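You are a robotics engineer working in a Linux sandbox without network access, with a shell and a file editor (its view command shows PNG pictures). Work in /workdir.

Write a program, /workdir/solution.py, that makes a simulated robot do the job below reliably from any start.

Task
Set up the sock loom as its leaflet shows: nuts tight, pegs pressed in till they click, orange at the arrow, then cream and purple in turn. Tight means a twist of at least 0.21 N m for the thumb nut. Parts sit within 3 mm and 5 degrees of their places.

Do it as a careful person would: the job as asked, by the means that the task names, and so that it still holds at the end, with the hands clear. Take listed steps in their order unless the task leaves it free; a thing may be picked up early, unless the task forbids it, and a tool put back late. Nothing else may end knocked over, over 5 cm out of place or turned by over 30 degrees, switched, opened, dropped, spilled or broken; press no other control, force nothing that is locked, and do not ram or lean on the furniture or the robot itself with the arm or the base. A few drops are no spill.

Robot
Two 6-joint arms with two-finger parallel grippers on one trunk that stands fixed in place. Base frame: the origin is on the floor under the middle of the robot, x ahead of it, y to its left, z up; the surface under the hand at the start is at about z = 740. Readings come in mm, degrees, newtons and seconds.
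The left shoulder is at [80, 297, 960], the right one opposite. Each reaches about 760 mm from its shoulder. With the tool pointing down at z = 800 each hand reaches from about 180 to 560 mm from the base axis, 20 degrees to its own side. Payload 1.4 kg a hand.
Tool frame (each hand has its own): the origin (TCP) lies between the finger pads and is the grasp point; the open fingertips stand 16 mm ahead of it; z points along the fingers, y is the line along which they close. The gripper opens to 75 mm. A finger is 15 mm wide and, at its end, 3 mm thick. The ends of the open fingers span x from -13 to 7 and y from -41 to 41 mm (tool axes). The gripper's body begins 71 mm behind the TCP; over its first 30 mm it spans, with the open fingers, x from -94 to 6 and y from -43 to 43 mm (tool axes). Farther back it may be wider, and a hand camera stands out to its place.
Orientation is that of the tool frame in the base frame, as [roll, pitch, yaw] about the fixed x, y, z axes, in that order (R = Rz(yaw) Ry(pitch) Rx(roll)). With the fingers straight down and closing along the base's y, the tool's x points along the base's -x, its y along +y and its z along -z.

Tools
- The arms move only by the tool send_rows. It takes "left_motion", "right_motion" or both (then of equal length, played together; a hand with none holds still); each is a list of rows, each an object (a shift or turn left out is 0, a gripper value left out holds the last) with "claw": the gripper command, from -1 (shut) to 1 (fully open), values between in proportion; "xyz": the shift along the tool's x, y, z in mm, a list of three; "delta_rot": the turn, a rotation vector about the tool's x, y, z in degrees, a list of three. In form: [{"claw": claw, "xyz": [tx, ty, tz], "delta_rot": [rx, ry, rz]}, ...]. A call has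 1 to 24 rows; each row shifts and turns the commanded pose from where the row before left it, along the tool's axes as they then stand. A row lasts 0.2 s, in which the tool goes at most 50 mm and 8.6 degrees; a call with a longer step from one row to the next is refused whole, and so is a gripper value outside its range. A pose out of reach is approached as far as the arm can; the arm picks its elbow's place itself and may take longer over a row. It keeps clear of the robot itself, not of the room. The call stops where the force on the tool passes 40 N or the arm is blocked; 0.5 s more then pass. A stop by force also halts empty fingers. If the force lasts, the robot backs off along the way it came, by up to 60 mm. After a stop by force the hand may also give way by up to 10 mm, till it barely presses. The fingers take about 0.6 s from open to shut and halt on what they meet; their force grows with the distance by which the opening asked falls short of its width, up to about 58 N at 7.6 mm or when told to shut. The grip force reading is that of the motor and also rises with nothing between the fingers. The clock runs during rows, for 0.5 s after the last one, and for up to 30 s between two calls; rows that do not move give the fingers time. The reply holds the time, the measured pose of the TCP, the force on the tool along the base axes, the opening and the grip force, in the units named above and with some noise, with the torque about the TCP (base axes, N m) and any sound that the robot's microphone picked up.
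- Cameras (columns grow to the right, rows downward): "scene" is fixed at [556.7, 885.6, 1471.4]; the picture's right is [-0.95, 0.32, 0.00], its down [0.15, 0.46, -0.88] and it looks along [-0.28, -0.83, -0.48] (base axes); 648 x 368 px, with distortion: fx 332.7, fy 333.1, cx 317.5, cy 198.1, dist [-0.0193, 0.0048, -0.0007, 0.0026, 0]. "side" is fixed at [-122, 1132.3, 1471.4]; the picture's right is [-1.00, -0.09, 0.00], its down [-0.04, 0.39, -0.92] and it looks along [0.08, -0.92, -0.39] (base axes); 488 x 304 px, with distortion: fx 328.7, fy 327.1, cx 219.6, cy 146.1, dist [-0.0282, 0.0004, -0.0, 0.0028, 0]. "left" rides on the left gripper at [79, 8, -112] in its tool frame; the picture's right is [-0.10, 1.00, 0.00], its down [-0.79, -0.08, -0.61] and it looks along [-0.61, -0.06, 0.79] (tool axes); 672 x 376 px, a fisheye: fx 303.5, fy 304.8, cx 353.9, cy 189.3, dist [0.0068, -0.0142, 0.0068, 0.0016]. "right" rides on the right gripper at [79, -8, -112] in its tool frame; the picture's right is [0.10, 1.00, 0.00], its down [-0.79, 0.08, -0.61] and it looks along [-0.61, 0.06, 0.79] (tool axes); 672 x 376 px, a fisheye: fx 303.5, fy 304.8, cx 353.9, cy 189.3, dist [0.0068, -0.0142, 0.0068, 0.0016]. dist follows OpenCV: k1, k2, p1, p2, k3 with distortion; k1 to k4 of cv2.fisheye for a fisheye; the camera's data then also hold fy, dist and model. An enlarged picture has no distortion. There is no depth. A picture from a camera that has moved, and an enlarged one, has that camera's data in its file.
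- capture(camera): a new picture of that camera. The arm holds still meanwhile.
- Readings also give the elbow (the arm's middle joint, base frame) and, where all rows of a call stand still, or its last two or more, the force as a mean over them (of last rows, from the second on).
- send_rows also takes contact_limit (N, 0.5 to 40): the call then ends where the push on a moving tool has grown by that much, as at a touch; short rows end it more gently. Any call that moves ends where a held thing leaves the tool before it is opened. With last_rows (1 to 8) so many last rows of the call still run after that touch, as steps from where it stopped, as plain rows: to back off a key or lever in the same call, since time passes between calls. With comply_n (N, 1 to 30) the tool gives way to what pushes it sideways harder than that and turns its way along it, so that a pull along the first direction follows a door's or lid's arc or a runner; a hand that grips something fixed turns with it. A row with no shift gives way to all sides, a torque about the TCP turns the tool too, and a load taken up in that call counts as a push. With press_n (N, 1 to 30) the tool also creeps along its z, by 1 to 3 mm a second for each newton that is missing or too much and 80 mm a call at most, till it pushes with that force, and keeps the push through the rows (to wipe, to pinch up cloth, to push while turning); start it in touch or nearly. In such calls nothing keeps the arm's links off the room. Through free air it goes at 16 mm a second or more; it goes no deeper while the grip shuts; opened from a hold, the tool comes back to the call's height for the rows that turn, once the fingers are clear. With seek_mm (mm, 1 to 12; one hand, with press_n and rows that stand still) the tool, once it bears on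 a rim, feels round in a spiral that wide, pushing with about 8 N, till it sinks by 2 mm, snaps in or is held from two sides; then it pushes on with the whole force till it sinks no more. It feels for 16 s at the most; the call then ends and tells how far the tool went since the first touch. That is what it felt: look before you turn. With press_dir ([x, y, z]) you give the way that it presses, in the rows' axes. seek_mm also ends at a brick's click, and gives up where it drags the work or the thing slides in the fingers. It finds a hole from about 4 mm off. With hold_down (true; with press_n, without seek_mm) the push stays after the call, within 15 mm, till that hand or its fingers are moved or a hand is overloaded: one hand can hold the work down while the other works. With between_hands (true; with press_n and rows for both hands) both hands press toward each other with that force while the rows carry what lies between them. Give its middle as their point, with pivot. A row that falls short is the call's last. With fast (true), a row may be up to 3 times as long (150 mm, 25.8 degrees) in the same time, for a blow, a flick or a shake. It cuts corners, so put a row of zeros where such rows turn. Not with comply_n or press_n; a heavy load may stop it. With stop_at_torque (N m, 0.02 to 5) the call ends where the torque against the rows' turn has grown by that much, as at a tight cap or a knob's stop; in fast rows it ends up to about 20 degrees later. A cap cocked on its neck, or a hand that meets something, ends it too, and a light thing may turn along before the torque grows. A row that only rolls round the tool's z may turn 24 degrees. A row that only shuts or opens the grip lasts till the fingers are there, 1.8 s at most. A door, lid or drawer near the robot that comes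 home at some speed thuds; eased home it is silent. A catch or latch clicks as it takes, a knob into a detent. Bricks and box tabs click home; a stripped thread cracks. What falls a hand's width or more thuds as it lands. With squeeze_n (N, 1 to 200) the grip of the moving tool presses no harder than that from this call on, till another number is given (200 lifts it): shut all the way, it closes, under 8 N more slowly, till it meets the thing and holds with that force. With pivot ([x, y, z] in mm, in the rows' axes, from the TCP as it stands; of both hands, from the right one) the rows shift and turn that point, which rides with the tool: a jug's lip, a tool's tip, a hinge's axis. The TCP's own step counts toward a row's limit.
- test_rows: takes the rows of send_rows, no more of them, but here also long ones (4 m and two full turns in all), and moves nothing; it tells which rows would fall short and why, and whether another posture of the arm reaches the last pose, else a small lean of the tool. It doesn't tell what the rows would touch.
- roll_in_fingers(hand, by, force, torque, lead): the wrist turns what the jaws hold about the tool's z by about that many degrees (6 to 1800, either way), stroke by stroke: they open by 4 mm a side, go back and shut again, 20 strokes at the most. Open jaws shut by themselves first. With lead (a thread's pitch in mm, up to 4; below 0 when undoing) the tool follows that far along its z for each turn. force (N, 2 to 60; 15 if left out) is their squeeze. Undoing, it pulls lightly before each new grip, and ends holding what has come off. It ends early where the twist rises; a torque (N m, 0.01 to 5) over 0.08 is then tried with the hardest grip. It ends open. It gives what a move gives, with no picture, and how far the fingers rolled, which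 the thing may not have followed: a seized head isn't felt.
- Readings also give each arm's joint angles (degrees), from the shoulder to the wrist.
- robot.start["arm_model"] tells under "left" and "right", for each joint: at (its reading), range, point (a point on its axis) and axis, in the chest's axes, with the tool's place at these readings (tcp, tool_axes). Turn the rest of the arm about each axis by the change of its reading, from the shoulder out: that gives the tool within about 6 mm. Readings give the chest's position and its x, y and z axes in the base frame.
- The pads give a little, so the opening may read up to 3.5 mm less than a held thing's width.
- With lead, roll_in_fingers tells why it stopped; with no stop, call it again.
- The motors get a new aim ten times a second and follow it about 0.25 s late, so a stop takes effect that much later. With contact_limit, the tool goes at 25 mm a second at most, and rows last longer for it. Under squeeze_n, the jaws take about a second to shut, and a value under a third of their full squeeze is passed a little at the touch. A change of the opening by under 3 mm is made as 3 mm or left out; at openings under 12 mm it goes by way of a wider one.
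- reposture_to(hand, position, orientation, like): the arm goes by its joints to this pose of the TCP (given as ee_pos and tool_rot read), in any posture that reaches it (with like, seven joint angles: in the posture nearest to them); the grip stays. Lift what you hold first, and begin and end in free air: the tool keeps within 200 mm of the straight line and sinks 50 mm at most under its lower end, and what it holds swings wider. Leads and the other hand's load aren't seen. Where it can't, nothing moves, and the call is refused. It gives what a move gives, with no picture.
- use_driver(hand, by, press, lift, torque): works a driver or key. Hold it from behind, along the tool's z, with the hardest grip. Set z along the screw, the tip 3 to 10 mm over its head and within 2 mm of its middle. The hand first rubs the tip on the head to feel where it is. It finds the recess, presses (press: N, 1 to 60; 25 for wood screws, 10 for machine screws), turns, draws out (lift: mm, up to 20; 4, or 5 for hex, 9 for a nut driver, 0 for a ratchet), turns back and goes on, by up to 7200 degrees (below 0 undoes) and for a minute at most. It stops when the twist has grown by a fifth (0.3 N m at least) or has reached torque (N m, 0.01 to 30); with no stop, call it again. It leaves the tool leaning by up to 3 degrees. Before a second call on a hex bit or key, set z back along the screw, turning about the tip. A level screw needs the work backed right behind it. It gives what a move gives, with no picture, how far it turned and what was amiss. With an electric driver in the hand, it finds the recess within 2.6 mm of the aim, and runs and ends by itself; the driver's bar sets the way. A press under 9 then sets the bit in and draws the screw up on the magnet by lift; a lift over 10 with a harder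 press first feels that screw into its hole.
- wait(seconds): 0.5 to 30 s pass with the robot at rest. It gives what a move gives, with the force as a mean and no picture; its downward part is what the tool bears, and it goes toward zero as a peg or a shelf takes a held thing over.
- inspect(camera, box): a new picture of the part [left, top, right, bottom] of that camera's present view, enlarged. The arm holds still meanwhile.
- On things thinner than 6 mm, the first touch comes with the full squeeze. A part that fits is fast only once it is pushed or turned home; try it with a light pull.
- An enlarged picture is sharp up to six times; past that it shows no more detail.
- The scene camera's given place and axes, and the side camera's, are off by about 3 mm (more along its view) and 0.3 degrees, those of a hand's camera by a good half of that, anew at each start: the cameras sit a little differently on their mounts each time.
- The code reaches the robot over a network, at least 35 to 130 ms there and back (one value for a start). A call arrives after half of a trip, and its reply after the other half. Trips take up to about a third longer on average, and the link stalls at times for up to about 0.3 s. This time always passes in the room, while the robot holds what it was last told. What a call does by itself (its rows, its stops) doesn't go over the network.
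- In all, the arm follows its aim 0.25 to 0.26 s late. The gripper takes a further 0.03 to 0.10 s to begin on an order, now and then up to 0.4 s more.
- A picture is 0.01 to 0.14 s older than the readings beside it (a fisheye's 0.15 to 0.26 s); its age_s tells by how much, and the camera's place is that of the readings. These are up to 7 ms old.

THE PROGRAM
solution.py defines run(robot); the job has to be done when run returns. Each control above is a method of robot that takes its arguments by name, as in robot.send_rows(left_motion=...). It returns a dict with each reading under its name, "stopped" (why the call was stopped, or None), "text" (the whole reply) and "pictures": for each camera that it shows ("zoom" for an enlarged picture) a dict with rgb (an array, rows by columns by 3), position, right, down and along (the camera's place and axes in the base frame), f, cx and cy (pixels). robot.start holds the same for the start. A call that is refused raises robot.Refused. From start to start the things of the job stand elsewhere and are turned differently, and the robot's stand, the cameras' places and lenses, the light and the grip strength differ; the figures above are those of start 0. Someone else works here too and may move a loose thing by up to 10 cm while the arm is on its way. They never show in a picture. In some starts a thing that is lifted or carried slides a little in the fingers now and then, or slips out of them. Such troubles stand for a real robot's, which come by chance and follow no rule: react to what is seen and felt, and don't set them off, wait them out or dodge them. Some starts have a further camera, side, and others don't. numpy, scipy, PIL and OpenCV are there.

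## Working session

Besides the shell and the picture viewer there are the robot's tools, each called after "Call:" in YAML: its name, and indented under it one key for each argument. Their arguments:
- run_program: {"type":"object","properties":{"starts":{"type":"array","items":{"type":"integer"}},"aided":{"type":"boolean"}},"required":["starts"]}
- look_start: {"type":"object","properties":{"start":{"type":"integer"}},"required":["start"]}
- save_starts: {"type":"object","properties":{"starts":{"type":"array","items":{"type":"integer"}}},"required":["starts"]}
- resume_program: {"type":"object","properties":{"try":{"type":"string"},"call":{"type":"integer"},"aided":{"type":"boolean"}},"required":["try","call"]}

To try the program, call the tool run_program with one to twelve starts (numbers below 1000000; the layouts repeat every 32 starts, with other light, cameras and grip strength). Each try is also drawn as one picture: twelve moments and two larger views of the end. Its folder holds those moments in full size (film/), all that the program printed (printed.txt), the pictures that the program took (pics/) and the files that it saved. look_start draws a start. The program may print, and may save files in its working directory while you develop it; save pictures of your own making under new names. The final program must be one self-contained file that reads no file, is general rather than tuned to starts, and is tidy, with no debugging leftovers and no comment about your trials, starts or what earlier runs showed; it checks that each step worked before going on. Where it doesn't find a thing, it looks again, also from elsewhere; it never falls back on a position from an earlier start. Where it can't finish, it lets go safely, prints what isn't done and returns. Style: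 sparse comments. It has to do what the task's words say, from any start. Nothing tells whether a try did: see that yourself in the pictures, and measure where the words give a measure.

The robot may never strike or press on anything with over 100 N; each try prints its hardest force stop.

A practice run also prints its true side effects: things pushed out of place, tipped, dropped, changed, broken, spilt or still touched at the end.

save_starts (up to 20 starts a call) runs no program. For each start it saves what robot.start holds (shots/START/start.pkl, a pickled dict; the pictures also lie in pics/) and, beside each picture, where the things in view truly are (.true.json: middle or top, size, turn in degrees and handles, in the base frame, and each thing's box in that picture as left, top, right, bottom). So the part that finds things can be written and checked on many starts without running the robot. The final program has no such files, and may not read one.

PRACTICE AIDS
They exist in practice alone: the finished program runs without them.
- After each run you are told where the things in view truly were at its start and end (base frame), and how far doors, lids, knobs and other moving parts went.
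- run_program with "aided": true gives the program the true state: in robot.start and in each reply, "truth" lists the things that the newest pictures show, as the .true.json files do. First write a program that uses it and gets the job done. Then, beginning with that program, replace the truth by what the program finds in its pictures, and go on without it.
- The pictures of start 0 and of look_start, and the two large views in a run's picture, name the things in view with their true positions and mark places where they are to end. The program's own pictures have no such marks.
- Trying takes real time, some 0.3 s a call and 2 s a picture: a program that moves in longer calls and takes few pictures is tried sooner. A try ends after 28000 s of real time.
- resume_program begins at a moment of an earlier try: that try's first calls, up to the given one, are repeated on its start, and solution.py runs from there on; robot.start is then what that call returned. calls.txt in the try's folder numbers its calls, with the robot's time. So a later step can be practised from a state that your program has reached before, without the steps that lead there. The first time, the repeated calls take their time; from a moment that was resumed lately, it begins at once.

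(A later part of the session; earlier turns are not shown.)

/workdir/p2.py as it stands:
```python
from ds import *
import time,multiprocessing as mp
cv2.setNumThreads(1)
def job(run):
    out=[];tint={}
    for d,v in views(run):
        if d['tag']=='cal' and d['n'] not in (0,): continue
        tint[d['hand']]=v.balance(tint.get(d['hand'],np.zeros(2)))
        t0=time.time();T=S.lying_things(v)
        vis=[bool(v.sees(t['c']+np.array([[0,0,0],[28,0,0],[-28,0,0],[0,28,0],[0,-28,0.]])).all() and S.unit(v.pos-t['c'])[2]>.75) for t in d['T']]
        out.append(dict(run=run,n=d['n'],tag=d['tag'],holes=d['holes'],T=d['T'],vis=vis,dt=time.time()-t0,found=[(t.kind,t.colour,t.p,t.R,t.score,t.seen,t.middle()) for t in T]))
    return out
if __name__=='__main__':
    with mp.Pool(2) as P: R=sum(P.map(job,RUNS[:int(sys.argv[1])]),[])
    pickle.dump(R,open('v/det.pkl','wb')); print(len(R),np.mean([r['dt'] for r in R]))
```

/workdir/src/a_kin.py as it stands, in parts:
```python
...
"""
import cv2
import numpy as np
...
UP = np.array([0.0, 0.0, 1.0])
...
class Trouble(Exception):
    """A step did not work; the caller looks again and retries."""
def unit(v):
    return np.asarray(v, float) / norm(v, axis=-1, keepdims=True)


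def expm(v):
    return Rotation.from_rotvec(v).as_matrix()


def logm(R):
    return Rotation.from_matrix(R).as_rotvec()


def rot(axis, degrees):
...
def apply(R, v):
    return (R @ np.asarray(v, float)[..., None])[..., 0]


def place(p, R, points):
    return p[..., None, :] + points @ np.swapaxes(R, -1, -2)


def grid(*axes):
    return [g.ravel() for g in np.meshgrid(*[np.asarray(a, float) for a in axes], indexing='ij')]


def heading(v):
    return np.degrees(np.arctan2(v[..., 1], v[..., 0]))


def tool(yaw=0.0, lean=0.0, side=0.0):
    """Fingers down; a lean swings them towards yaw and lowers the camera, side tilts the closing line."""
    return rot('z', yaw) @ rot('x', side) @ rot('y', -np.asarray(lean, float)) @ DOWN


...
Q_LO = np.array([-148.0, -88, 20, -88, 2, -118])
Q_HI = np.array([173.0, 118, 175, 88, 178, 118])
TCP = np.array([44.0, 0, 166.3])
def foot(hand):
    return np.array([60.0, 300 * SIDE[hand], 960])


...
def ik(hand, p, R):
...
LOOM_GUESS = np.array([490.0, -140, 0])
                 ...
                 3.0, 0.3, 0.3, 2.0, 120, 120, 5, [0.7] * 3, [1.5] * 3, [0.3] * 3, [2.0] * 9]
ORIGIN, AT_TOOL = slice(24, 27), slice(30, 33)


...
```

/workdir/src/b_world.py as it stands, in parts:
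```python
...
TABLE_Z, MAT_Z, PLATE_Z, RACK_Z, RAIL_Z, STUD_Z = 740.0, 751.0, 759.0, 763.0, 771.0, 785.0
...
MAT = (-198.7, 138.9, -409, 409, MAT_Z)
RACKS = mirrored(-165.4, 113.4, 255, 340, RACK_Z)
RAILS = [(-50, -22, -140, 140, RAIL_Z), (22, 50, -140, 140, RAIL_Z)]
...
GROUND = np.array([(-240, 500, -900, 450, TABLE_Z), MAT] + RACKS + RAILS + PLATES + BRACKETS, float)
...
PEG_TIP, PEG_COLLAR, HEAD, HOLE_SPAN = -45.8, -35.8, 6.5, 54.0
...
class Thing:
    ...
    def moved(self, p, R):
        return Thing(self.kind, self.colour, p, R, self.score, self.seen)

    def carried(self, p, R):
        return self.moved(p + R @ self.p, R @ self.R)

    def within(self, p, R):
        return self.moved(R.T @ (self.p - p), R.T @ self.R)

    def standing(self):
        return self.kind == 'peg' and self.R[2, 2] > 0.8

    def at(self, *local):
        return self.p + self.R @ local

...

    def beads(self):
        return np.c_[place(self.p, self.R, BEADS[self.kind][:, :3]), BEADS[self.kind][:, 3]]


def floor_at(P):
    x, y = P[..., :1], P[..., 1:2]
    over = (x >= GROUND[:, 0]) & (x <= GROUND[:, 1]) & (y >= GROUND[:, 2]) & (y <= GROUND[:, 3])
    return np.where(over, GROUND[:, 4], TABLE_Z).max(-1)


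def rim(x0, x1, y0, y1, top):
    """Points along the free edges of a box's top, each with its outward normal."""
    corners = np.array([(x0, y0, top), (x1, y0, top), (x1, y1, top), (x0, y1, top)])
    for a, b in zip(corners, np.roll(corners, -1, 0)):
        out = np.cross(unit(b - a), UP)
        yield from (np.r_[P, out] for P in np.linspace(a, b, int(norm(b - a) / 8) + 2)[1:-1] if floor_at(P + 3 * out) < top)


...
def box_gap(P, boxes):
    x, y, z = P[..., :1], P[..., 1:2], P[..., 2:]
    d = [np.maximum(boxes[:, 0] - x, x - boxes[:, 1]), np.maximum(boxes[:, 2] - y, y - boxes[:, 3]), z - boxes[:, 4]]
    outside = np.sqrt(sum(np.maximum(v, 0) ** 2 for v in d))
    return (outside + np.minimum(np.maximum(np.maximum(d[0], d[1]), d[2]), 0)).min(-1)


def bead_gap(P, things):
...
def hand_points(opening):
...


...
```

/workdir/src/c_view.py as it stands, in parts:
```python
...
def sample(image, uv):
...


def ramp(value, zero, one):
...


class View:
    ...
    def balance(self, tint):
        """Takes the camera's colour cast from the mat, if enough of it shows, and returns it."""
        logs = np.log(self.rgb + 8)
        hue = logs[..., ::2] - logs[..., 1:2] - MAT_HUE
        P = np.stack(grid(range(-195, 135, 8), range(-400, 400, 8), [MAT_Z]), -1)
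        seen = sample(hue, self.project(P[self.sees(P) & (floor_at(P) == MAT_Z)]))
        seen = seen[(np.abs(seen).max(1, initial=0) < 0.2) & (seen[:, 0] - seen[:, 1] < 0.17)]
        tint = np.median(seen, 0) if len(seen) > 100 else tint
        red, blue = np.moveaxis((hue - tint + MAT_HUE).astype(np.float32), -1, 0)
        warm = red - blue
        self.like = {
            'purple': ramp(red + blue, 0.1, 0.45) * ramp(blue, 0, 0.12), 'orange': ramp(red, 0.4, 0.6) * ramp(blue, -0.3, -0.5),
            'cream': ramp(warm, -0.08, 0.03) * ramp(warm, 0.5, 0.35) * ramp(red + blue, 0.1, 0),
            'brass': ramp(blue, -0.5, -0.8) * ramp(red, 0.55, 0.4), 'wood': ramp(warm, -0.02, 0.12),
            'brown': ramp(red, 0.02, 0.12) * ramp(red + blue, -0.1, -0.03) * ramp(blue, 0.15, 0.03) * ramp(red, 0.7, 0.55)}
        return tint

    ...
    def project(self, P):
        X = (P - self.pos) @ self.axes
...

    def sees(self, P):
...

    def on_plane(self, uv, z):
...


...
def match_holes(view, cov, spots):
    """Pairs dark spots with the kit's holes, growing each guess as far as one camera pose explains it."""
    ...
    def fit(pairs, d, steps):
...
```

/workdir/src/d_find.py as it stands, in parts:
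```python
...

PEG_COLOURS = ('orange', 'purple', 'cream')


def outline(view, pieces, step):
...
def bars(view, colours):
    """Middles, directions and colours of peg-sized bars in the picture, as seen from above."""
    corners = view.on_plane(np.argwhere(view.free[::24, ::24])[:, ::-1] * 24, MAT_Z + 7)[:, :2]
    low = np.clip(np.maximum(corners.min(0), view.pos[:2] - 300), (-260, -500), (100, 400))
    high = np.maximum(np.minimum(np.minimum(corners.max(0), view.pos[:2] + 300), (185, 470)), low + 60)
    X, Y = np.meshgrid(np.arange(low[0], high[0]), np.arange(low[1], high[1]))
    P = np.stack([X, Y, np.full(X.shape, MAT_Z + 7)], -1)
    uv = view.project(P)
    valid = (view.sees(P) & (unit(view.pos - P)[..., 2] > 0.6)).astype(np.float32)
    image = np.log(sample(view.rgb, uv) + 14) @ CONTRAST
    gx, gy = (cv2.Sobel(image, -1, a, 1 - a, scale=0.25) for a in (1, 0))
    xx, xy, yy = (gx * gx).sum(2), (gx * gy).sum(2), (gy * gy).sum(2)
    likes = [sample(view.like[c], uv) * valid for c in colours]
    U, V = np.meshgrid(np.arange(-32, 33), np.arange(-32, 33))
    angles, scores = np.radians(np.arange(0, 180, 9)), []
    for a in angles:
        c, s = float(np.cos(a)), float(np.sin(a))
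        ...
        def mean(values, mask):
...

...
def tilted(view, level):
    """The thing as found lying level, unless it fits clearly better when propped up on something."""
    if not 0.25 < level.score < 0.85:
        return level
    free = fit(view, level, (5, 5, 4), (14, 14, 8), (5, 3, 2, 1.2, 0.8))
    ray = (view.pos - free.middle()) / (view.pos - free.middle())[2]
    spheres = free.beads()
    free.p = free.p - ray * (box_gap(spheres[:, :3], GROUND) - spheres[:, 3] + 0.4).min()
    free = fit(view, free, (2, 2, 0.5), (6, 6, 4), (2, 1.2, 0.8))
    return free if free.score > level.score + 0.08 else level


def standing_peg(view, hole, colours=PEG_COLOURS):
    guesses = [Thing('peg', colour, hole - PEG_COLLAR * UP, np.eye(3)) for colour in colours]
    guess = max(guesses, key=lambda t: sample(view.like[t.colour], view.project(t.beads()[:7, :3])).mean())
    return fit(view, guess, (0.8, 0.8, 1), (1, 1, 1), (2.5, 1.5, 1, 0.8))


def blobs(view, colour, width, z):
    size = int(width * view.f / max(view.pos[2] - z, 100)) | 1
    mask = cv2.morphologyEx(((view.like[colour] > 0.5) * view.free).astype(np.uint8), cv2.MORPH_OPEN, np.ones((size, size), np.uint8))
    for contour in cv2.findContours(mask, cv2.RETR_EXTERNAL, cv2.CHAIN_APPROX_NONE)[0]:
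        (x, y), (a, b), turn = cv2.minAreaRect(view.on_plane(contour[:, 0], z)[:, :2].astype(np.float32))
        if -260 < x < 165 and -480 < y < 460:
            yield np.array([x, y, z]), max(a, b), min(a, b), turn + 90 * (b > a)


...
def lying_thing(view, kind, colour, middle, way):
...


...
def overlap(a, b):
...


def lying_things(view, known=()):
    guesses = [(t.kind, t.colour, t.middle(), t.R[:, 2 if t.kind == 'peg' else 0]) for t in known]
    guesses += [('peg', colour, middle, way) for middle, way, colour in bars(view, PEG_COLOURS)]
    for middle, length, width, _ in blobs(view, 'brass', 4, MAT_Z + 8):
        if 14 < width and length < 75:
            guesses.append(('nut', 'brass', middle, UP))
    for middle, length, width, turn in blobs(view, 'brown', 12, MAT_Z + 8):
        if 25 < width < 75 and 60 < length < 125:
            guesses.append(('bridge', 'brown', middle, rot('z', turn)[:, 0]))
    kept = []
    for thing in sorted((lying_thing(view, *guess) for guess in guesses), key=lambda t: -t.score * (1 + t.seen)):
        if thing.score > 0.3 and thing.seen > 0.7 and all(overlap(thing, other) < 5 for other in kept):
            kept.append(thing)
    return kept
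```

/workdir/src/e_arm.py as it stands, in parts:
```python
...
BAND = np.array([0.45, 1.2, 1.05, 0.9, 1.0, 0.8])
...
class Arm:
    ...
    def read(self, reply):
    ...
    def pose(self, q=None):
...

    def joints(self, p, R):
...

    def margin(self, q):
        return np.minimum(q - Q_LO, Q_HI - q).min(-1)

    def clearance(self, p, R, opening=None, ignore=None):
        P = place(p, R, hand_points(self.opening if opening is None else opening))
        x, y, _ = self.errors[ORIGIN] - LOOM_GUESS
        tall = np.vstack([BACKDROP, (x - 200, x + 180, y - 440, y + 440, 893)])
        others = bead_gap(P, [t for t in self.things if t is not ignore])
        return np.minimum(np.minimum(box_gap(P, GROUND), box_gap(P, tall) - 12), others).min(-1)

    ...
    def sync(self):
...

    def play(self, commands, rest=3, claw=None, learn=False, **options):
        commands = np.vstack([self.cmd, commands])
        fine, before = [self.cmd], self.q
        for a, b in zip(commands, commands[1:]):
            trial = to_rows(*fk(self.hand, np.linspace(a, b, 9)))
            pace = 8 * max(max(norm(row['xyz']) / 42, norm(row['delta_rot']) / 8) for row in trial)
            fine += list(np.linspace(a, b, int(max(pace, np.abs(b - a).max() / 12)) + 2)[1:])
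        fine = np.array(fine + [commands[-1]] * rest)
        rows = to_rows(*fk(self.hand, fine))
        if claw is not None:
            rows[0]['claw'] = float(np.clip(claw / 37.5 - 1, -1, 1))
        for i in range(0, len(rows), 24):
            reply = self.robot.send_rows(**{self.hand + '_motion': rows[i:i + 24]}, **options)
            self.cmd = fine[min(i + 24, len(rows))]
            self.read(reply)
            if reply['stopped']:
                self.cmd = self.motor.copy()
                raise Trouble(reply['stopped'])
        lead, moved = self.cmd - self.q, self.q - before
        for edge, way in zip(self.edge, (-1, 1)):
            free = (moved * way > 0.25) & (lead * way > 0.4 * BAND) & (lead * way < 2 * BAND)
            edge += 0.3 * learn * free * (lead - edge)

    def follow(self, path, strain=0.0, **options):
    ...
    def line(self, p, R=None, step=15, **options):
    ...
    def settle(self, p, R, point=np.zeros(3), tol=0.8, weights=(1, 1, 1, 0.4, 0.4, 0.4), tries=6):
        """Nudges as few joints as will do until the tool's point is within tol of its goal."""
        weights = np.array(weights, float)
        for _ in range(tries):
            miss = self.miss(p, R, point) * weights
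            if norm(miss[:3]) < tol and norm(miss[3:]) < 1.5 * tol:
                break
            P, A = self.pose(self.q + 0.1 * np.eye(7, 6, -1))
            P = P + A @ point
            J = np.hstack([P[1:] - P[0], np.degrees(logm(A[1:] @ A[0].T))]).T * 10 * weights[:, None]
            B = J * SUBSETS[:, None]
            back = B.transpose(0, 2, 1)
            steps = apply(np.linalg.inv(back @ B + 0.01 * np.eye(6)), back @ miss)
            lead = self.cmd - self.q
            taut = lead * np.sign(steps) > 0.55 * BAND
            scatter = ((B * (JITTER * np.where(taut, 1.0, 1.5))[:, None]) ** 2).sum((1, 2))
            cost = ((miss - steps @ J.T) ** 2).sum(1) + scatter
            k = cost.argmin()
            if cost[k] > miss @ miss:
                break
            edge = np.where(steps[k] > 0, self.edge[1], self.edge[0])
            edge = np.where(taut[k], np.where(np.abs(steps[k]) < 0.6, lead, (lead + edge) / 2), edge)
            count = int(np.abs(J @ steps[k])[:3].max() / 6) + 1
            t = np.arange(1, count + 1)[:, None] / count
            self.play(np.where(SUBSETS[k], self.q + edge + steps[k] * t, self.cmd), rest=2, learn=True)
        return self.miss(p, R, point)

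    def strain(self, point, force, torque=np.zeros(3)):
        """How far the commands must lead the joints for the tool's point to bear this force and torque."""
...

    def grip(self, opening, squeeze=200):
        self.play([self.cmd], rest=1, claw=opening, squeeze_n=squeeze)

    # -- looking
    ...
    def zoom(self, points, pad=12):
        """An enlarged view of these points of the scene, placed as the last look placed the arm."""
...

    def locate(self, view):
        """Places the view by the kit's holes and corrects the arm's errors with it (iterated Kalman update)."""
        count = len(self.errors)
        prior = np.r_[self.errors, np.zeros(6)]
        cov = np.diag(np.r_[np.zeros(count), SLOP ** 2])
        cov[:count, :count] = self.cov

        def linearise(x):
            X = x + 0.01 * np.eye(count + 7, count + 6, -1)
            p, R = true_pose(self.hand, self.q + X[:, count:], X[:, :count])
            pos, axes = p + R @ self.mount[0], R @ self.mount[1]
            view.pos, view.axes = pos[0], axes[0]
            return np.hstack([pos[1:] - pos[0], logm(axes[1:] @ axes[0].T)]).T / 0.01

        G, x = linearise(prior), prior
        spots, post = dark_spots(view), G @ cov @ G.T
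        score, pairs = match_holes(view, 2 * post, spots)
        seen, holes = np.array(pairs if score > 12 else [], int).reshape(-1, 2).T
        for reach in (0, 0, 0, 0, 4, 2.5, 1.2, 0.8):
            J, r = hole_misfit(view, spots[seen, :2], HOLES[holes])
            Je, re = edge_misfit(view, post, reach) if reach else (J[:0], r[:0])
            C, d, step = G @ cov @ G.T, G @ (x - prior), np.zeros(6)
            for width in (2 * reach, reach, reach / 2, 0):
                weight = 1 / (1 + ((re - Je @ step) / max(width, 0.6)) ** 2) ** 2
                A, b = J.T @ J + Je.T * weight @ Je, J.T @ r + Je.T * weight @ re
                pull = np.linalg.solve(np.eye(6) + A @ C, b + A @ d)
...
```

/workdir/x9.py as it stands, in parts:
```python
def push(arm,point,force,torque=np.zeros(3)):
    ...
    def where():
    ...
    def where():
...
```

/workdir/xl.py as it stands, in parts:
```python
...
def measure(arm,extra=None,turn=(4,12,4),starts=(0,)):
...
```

View /workdir/v/b.png

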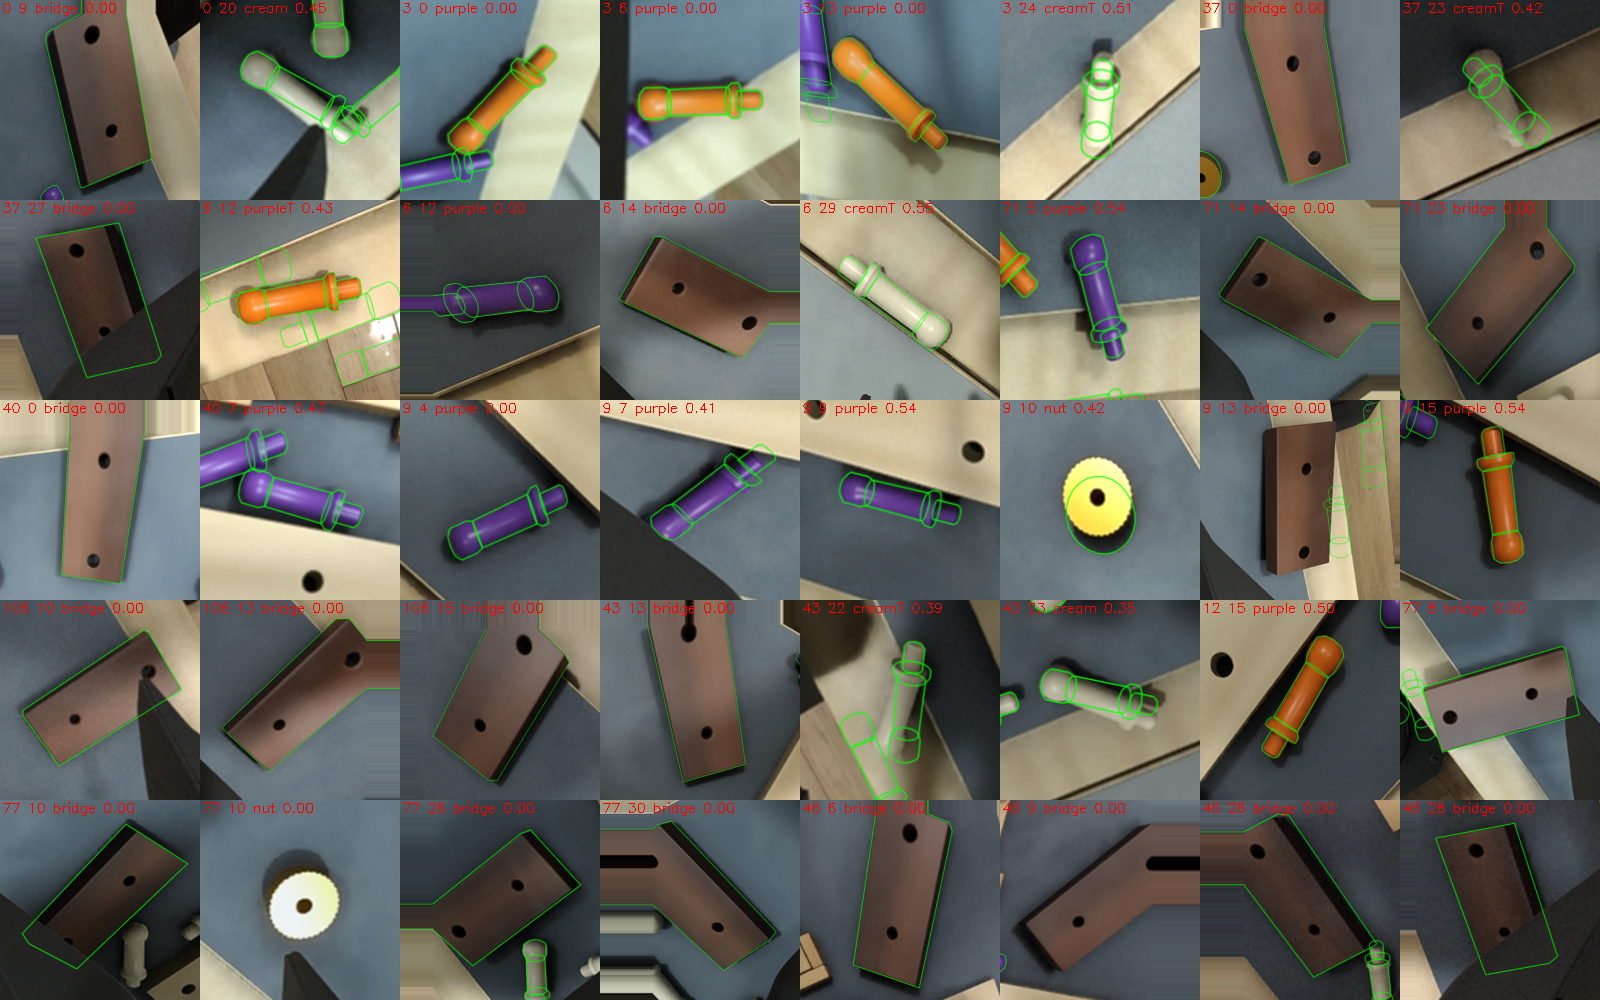

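View /workdir/v/a.png

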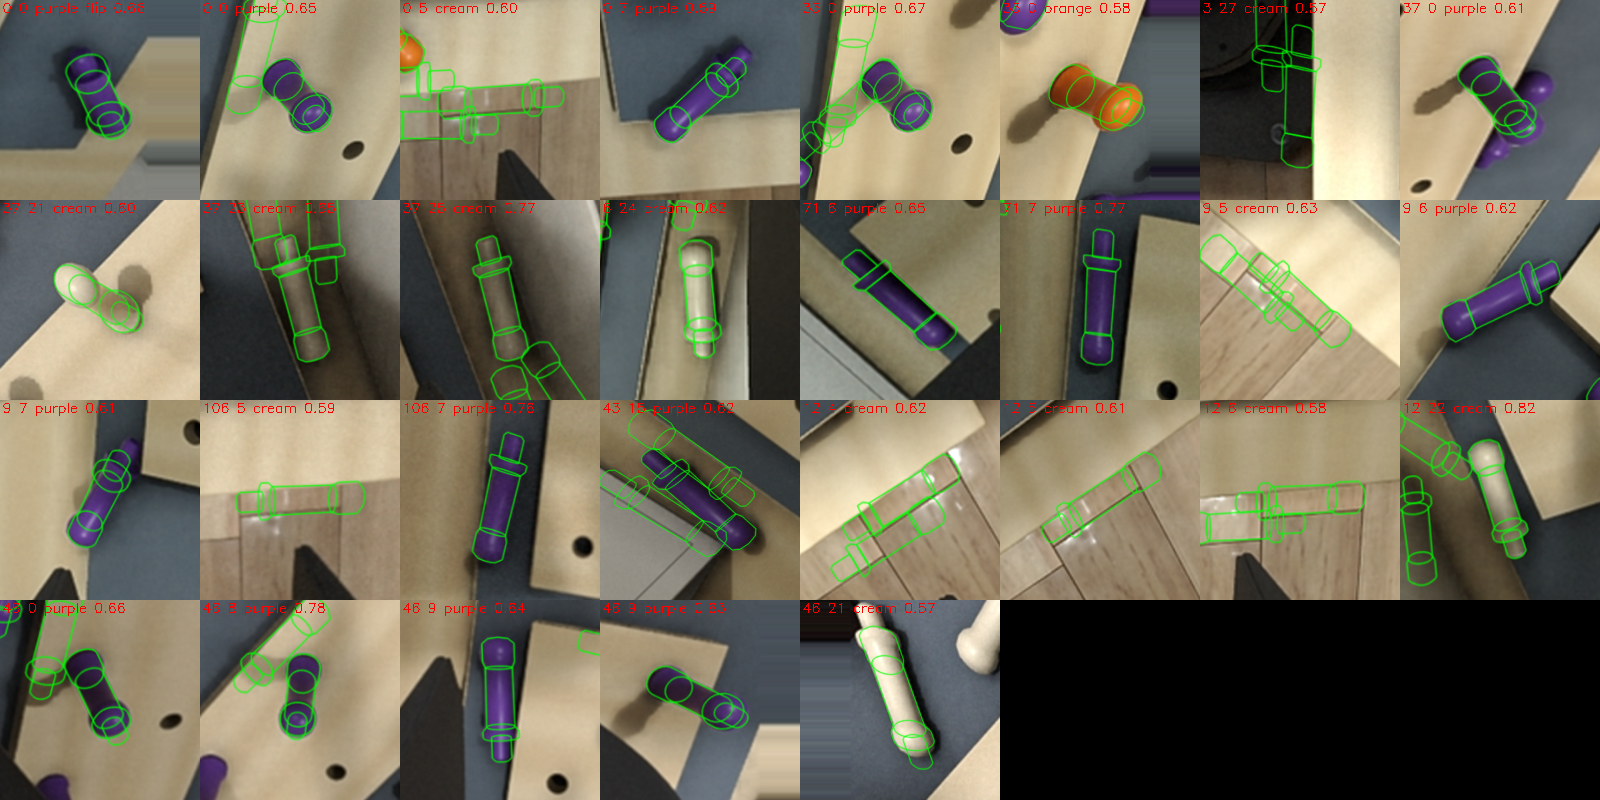

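```bash
cd /workdir && python3 - <<'EOF'
def sub(f,a,b):
    s=open(f).read(); assert s.count(a)==1,(f,a,s.count(a)); open(f,'w').write(s.replace(a,b))
C='src/c_view.py'
sub(C,"""            'brass': ramp(blue, -0.5, -0.8) * ramp(red, 0.55, 0.4), 'wood': ramp(warm, -0.02, 0.12),
""","""            'brass': np.maximum(ramp(blue, -0.5, -0.8) * ramp(red, 0.55, 0.4), ramp(self.rgb[..., :2].min(2), 225, 245)),
""")
D='src/d_find.py'
sub(D,"    return free if free.score > level.score + 0.08 else level","    return free if free.score > level.score + 0.08 and norm(logm(free.R @ level.R.T)[:2]) < 0.6 else level")
sub(D,"""    if not 0.25 < level.score < 0.85:""","""    if not 0.7 * LEAST[level.colour] < level.score < 0.85:""")
sub(D,"PEG_COLOURS = ('orange', 'purple', 'cream')\n","PEG_COLOURS = ('orange', 'purple', 'cream')\nLEAST = {'orange': 0.42, 'purple': 0.42, 'cream': 0.6, 'brass': 0.55, 'brown': 0.5}\n")
sub(D,"""    valid = (view.sees(P) & (unit(view.pos - P)[..., 2] > 0.6)).astype(np.float32)""","""    over_table = on_table(view.on_plane(uv, TABLE_Z + 7), -4)
    valid = (view.sees(P) & over_table & (unit(view.pos - P)[..., 2] > 0.6)).astype(np.float32)""")
sub(D,"        if -260 < x < 165 and -480 < y < 460:","        if on_table(np.array([x, y]), 0):")
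s=open(D).read()
a=s.index("def standing_peg"); b=s.index("def blobs")
s=s[:a]+'''def peg_in(hole, colour, score=1.0):
    return Thing('peg', colour, hole - PEG_COLLAR * UP, np.eye(3), score)


def standing_peg(view, hole):
    core = view.project(peg_in(hole, None).beads()[:7, :3])
    colour = next((c for c in PEG_COLOURS[:2] if sample(view.like[c], core).mean() > 0.5), 'cream')
    return peg_in(hole, colour, max(0.01, fit(view, peg_in(hole, colour), (0.8, 0.8, 1), (1, 1, 1), (2.5, 1.5, 1, 0.8)).score))


'''+s[b:]
s=s.replace("def lying_things(view, known=()):","def lying_things(view, known):")
s=s.replace("""    kept = []
    for thing in sorted((lying_thing(view, *guess) for guess in guesses), key=lambda t: -t.score * (1 + t.seen)):
        if thing.score > 0.3 and thing.seen > 0.7 and all(overlap(thing, other) < 5 for other in kept):
            kept.append(thing)
    return kept
""","""    kept = []
    for thing in sorted((lying_thing(view, *guess) for guess in guesses), key=lambda t: -t.score * (1 + t.seen)):
        if any(t.colour == thing.colour and norm(t.middle() - thing.middle()) < 7 for t in known):
            credible = thing.score > LEAST[thing.colour] - 0.1 and thing.seen > 0.6
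        else:
            credible = thing.score > LEAST[thing.colour] and thing.seen > 0.9
        if credible and on_table(thing.middle(), 3) and all(overlap(thing, other) < 5 for other in kept):
            kept.append(thing)
    return kept
""")
open(D,'w').write(s)
sub('p2.py',"S.lying_things(v)","S.lying_things(v,[])")
B='src/b_world.py'
sub(B,"def rim(x0","""def on_table(P, inset):
    return (P[..., 0] > -240 + inset) & (P[..., 0] < 172 - inset) & (P[..., 1] > -520 + inset) & (P[..., 1] < 450 - inset)


def rim(x0""")
E='src/e_arm.py'
sub(E,"""    def margin(self, q):
        return np.minimum(q - Q_LO, Q_HI - q).min(-1)

    def clearance(self, p, R, opening=None, ignore=None):""","""    def base(self):
        return foot(self.hand) + self.errors[ORIGIN] - LOOM_GUESS

    def margin(self, q):
        return np.minimum((q - Q_LO) * [1, 1, 0.5, 1, 1, 1], Q_HI - q).min(-1)

    def clearance(self, p, R, opening=None):""")
sub(E,"""        others = bead_gap(P, [t for t in self.things if t is not ignore])
        return np.minimum(np.minimum(box_gap(P, GROUND), box_gap(P, tall) - 12), others).min(-1)""","""        return np.minimum(np.minimum(box_gap(P, GROUND), box_gap(P, tall) - 8), bead_gap(P, self.things)).min(-1)""")
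sub(E,"def play(self, commands, rest=3, claw=None, learn=False, **options):","def play(self, commands, rest=3, claw=None, learn=False, slack=7, **options):")
sub(E,"""        lead, moved = self.cmd - self.q, self.q - before
""","""        lead, moved = self.cmd - self.q, self.q - before
        if np.abs(lead).max() > slack:
            self.sync()
            raise Trouble('the arm fell short of its aim')
""")
sub(E,"edge = np.where(taut[k], np.where(np.abs(steps[k]) < 0.6, lead, (lead + edge) / 2), edge)","edge = np.where(taut[k], np.where(np.abs(steps[k]) < 0.6, lead, (lead + edge) / 2), edge).clip(*1.3 * self.edge)")
sub(E,"""    def grip(self, opening, squeeze=200):
        self.play([self.cmd], rest=1, claw=opening, squeeze_n=squeeze)
""","""    def push(self, point, force):
        lead = self.strain(point, -force * UP)
        self.play([self.motor + lead + np.clip(lead / 0.5, -1, 1) * BAND], rest=2, slack=40)

    def rise(self, height, step=6):
        self.line(self.pose()[0] + height * UP, step=step)

    def grip(self, opening, squeeze=200):
        self.play([self.cmd], rest=1, claw=opening, squeeze_n=squeeze)

    def tip(self):
        p, R = self.pose()
        return p + R @ self.held.foot()

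    def upright(self, R):
        \"\"\"The orientation nearest to R in which the held thing's axis is vertical.\"\"\"
        axis = R @ self.held.R[:, 2]
        return expm(unit(np.cross(axis, UP) + 1e-9) * np.arccos(min(axis[2], 1.0))) @ R
""")
sub(B,"    def beads(self):","""    def foot(self):
        return self.at(0, 0, {'peg': PEG_TIP, 'bridge': -12, 'nut': -15}[self.kind])

    def beads(self):""")
sub(E,"    def locate(self, view):",'''    def measure(self, swings=(0,)):
        """Finds how the held thing lies in the fingers, trying it swung by these angles about the closing line."""
        p, R = self.pose()
        guesses = [self.held.moved(self.held.p, rot('y', swing) @ self.held.R).carried(p, R) for swing in swings]
        view = self.zoom(np.vstack([guess.beads()[:, :3] for guess in guesses]), 14)
        turn_sd = (4, 12, 4) if self.held.kind == 'peg' else (2, 4, 2)
        found = max((fit(view, guess, (2, 1, 2), turn_sd, (5, 3, 1.5, 0.8, 0.5, 0.4), R) for guess in guesses), key=lambda t: t.score)
        if found.score > 0.55:
            self.held = found.within(p, R)
        return found.score

    def locate(self, view):''')
sub(E,"""        cov[:count, :count] = self.cov
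""","""        cov[:count, :count] = self.cov + np.diag(BOARD_DRIFT ** 2)
""")
sub(E,"""        seen, holes = np.array(pairs if""","""        if len(spots) >= 5 and 2 * len(pairs) < len(spots):
            shoved = cov + np.diag(np.r_[40 * BOARD_DRIFT, np.zeros(6)] ** 2)
            other = match_holes(view, G @ shoved @ G.T, spots)
            if other[0] > score + 15 and len(other[1]) >= 5:
                cov, (score, pairs) = shoved, other
        seen, holes = np.array(pairs if""")
sub('src/a_kin.py',"ORIGIN, AT_TOOL = slice(24, 27), slice(30, 33)","ORIGIN, AT_TOOL = slice(24, 27), slice(30, 33)\nBOARD_DRIFT = np.r_[np.zeros(24), 0.35, 0.35, 0, 0, 0, 0.03, np.zeros(15)]")
EOF
cat > src/f_plan.py <<'EOF'
# ---------------------------------------------------------------- planning

LEANS = np.arange(-45.0, 66, 5)
PEG_LEANS = np.arange(-5.0, 51, 5)
PEG_PAD = np.array([0.0, 0, 9])
WALLS = np.array([edge for box in RACKS + RAILS[:1] + [MAT] for edge in list(rim(*box))[::3]
                  if min(floor_at(edge[:3] - 2 * edge[3:] + d * np.cross(UP, edge[3:])) for d in (-12, 12)) == box[4]
                  and floor_at(edge[:3] + 3 * edge[3:]) < box[4] - 10 and on_table(edge[:3], 20)])
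Grasp = namedtuple('Grasp', 'p R opening twist by_head cost')


def penalty(value, bad, good):
    return np.where(value < bad, np.inf, 10 * ramp(value, good, bad) ** 2)


def effort(arm, p, R, opening, lifts=(4, 12, 26)):
    """The cost of lowering the hand to each of these poses; endless where it is out of reach or blocked."""
    cost = np.full(len(p), np.inf)
    near = np.nonzero(arm.margin(ik(arm.hand, p - arm.base() + foot(arm.hand), R)) > -12)[0] if len(p) else []
    ok = np.nonzero(norm((p - apply(R, TCP) - arm.base())[:, :2], axis=1) < 620)[0]
    if len(ok):
        cost[ok] = penalty(np.minimum(arm.margin(arm.joints(p[ok], R[ok])), arm.margin(arm.joints(p[ok] + 25 * UP, R[ok])) + 2), 2, 12)
    gap, opening = np.full(len(p), np.inf), np.broadcast_to(opening, len(p))
    for lift in (None,) + lifts:
        ok = np.nonzero(np.isfinite(cost) & (gap > 0.3))[0]
        if len(ok):
            found = arm.clearance(p[ok] + (lift or 0) * UP, R[ok], opening[ok])
            gap[ok] = np.minimum(gap[ok], 3.5 + 2 * found if lift is None else found)
    return cost + penalty(gap, 0.3, 4.5)


def pad_point(lean, height, shift=0.0):
    """The spot on the pads that lies this high above the fingertips' lowest corner."""
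    x = np.interp(lean, (-45, 0, 45), (-6, -0.5, 1.9)) + shift
    a = np.radians(lean)
    return np.stack([x, 0 * x, 16 - (height - np.where(lean > 0, 6 - x, x + 7) * np.abs(np.sin(a))) / np.cos(a)], -1)


def swing(held):
    """The lean of the tool at which the held peg hangs straight down."""
    return np.degrees(np.arctan2(-held.R[0, 2], -held.R[2, 2]))


def grasps(thing, direct):
    """Ways to take the thing: those from which it can be fitted, or all. A twisted one turns it as the fingers shut."""
    frame, centre, around = thing.R, thing.p, range(-180, 180, 15)
    if thing.standing():
        rows = [grid([0], around, [0], PEG_LEANS, [0], (23, 31), [8], [0])]
    elif thing.kind == 'peg':
        across = unit(np.cross(thing.R[:, 2], UP))
        frame = np.array([-thing.R[:, 2], across, np.cross(across, thing.R[:, 2])]).T
        rows = [grid([0], (0, 180), [0], LEANS, (-10, 0, 10), (20, 27), (5.8, 4.4), [0])]
        if not direct:
            rows += [grid((15, 23), (0, 180), (-35, -20, 0, 20, 35), LEANS[::2], [0], (19, 26, 38), (6, 4.4), [0]),
                     grid([19.8], (90, -90), [0], LEANS, [0], (59, 67), (6, 4.4), (-3, 0, 3))]
    elif thing.kind == 'bridge':
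        centre = thing.at(0, 0, -6)
        rows = [grid((-6, 4, 14, 24), (0, 180), [0], LEANS, [0], (51, 60), (4.5, 3), [0])]
        if not direct:
            rows += [grid((-10, 5, 20, 35, 50), (0, 180), (-35, -20, 0, 20, 35), LEANS[::2], [0], (51, 60, 75), (4.5, 3), [0])]
    else:
        centre = thing.at(0, 0, -5)
        rows = [grid([0], around, [0], LEANS[4:-2], [0], (36, 45), [6.5], [0])]
    along, yaw, twist, lean, side, opening, height, shift = np.hstack(rows)
    R = frame @ tool(yaw + twist, lean, side)
    pad = pad_point(lean, height - opening / 2 * np.abs(np.sin(np.radians(side))), shift)
    if thing.standing():
        pad[:] = PEG_PAD
    cost = ((lean - 10) / 25) ** 2 + 0.25 * np.abs(side) + 1.5 * (height.max() - height) + (twist / 12) ** 2 + 0.4 * np.abs(shift)
    p = centre + along[:, None] * frame[:, 0] - apply(R, pad)
    return Grasp(p, R, opening, twist, (along == 0) & (thing.kind == 'peg'), cost)


def in_hand(thing, grasp):
    turn = rot('z', grasp.twist)
    middle = grasp.p + grasp.R @ PEG_PAD
    return thing.moved(middle + turn @ (thing.p - middle), turn @ thing.R).within(grasp.p, grasp.R)


def insertions(arm, holes, head, leans):
    """Costs and yaws, by hole and lean, of pressing in a peg held by its head; a long lever strains the wrist."""
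    k, lean, off = grid(range(len(holes)), leans, range(-60, 61, 12))
    hole = np.array(holes)[k.astype(int)]
    yaw = heading(hole - arm.base()) + off
    R = tool(yaw, lean)
    lever = norm(apply(R, TCP + head + 74 * UP)[:, :2], axis=1)
    cost = effort(arm, hole - PEG_COLLAR * UP - apply(R, head), R, 25, (0, 14)) + (lever / 50) ** 2 + (off / 40) ** 2
    cost, yaw = (v.reshape(len(holes), len(leans), -1) for v in (cost + ((8 - lean).clip(0) / 7) ** 2, yaw))
    return cost.min(2), np.take_along_axis(yaw, cost.argmin(2)[..., None], 2)[..., 0]


def swipe_costs(costs):
    """Costs by lean where the lean comes from a swipe, and so is some degrees off."""
    padded = np.pad(np.minimum(costs, costs + 0 * 1), 1, constant_values=np.inf)
    return costs + 0.5 * np.minimum(np.maximum(padded[:-2], padded[2:]) - np.minimum(costs, 99), 12).clip(0)


def seatings(kind, stud):
    """Poses, with costs, in which a bridge or nut may be set onto a stud."""
    if kind == 'bridge':
        return [(stud - 14 * UP + 0.38 * tilt * UP, rot('y', -tilt) @ rot('z', -90 * np.sign(stud[1])), 0.8 * tilt) for tilt in (0, 3, 6, 9)]
    return [(stud + 7 * UP, rot('z', yaw), 0.0) for yaw in range(0, 360, 30)]


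def fitting_costs(arm, thing, grasp, places):
    """The cost of getting the thing from each grasp into the best of the places."""
    if thing.kind == 'peg':
        by_lean = insertions(arm, places, PEG_PAD, PEG_LEANS)[0].min(0)
        way = -thing.R[:, 2] @ grasp.R
        b = np.degrees(np.arctan2(way[:, 0], way[:, 2]))
        as_is = np.interp(b, PEG_LEANS, by_lean.clip(0, 999), 999, 999)
        swiped = (swipe_costs(by_lean) + 4 + (np.abs(b[:, None] - PEG_LEANS) / 50) ** 2).min(1)
        return np.minimum(np.where(as_is < 99, as_is, np.inf), swiped + penalty(np.minimum(b + 100, 112 - b), 0, 30))
    costs = []
    for p, R, cost in (seating for stud in places for seating in seatings(thing.kind, stud)):
        turn = R @ thing.R.T
        costs.append(cost + effort(arm, p + (grasp.p - thing.p) @ turn.T, turn @ grasp.R, grasp.opening))
    return np.min(costs, 0)


def plan_swipe(arm, goal):
    """A path on which a wall swings the lightly held peg towards the goal lean; returns it with the swing it gives."""
    b = swing(arm.held)
    s = np.sign(goal - b)
    k, lean = grid(range(len(WALLS)), np.arange(-60, 66, 5))
    first, last = s * (lean - b), np.maximum(s * (lean - goal), -22)
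    k, lean, first, last = (v[(first < 56) & (first > last + 2) & (first > -10)] for v in (k.astype(int), lean, first, last))
    tip, out = WALLS[k, :3] - 7 * UP, WALLS[k, 3:]
    R = tool(heading(-s * out), lean)

    def hand(angle, pick=slice(None)):
        a = np.radians(angle)[:, None]
        off = np.where(a > 0, 4 * np.cos(a), 4 / np.cos(a) - 7 * np.tan(a))
        return tip[pick] + (off - PEG_TIP * np.sin(a)) * out[pick] - PEG_TIP * np.cos(a) * UP - R[pick] @ arm.held.p

    room = np.min([bead_gap(tip + d * out + 0.6 * d * UP, arm.things) for d in (4, 16, 28)], 0)
    cost = penalty(room, 9, 16) + (first.clip(30) - 30) ** 2 / 120 + 0.25 * (last - s * (lean - goal)) + (last.clip(None, 0) / 14) ** 2
    cost += 3 * (tip[:, 2] < MAT_Z) + norm(tip - arm.pose()[0], axis=1) / 150
    for p in (hand(first) + 7 * out, hand(last), hand((first + last) / 2)):
        ok = np.isfinite(cost)
        cost[ok] += effort(arm, p[ok], R[ok], 26, (0,)) / 2
    if not np.isfinite(cost).any():
        raise Trouble('no wall is in reach to swing the peg against')
    k = cost.argmin()
    angles = np.linspace(first[k], last[k], int((first[k] - last[k]) / 5) + 2)
    return hand(angles, k), R[k], out[k], lean[k] - s * last[k] - b


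def resting(held, by_head):
    """An orientation of the tool for laying the thing down, and the thing's pose in the hand once it lies."""
    if held.kind != 'peg':
        return held.R.T, held
    if abs(held.R[1, 2]) > 0.7:
        return tool(0, 20), held
    b = swing(held)
    way = 1 if b < 25 else -1
    lean = b + 90 * way
    if by_head:
        lean = np.clip(15, *sorted((lean, b + 45 * way)))
    return tool(0, lean), held.moved(held.p, rot('y', lean - 90 * way - b) @ held.R)


def rests(arm, held, by_head, opening):
    """Free spots on the mat where the arm can lay down what it holds: costs, hand poses and the thing as it lies."""
    R, held = resting(held, by_head)
    spots = np.vstack([np.stack(grid(range(-175, -79, 24), range(-216, 217, 27), [MAT_Z]), -1),
                       np.stack(grid((-150, -100, -50, 0), (-375, 375), [MAT_Z]), -1),
                       np.stack(grid([95], range(-216, 217, 54), [MAT_Z]), -1)])
    k, yaw = grid(range(len(spots)), range(0, 360, 20))
    R = rot('z', yaw) @ R
    p = spots[k.astype(int)] - apply(R, held.middle())
    spheres = held.beads()
    P = place(p, R, spheres[:, :3])
    lift = np.maximum(MAT_Z + 0.3 - (P[..., 2] - spheres[:, 3]).min(1), MAT_Z + 0.8 - place(p, R, hand_points(opening))[..., 2].min(1))
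    p, P = p + lift[:, None] * UP, P + lift[:, None, None] * UP
    others = [t for t in arm.things if t is not getattr(held, 'source', None)]
    room = (np.minimum(box_gap(P, GROUND[2:]), bead_gap(P, others)) - spheres[:, 3]).min(1)
    room = np.minimum(room, np.minimum(P[..., 0].min(1) - MAT[0], MAT[3] - np.abs(P[..., 1]).max(1)))
    cost = penalty(room, 5, 20) / 2
    ok = np.isfinite(cost)
    cost[ok] += effort(arm, p[ok], R[ok], opening)
    return cost, p, R, held
EOF
sed -i 's/^import cv2$/from collections import namedtuple\n\nimport cv2/' src/a_kin.py && sed -i '/near = np.nonzero(arm.margin(ik/d; s/np.pad(np.minimum(costs, costs + 0 \* 1), 1/np.pad(costs, 1/; /others = \[t for t in arm.things if t is not getattr/d; s/bead_gap(P, others)) - spheres/bead_gap(P, arm.things)) - spheres/' src/f_plan.py && ./build.sh
```

```text
(no output)
```

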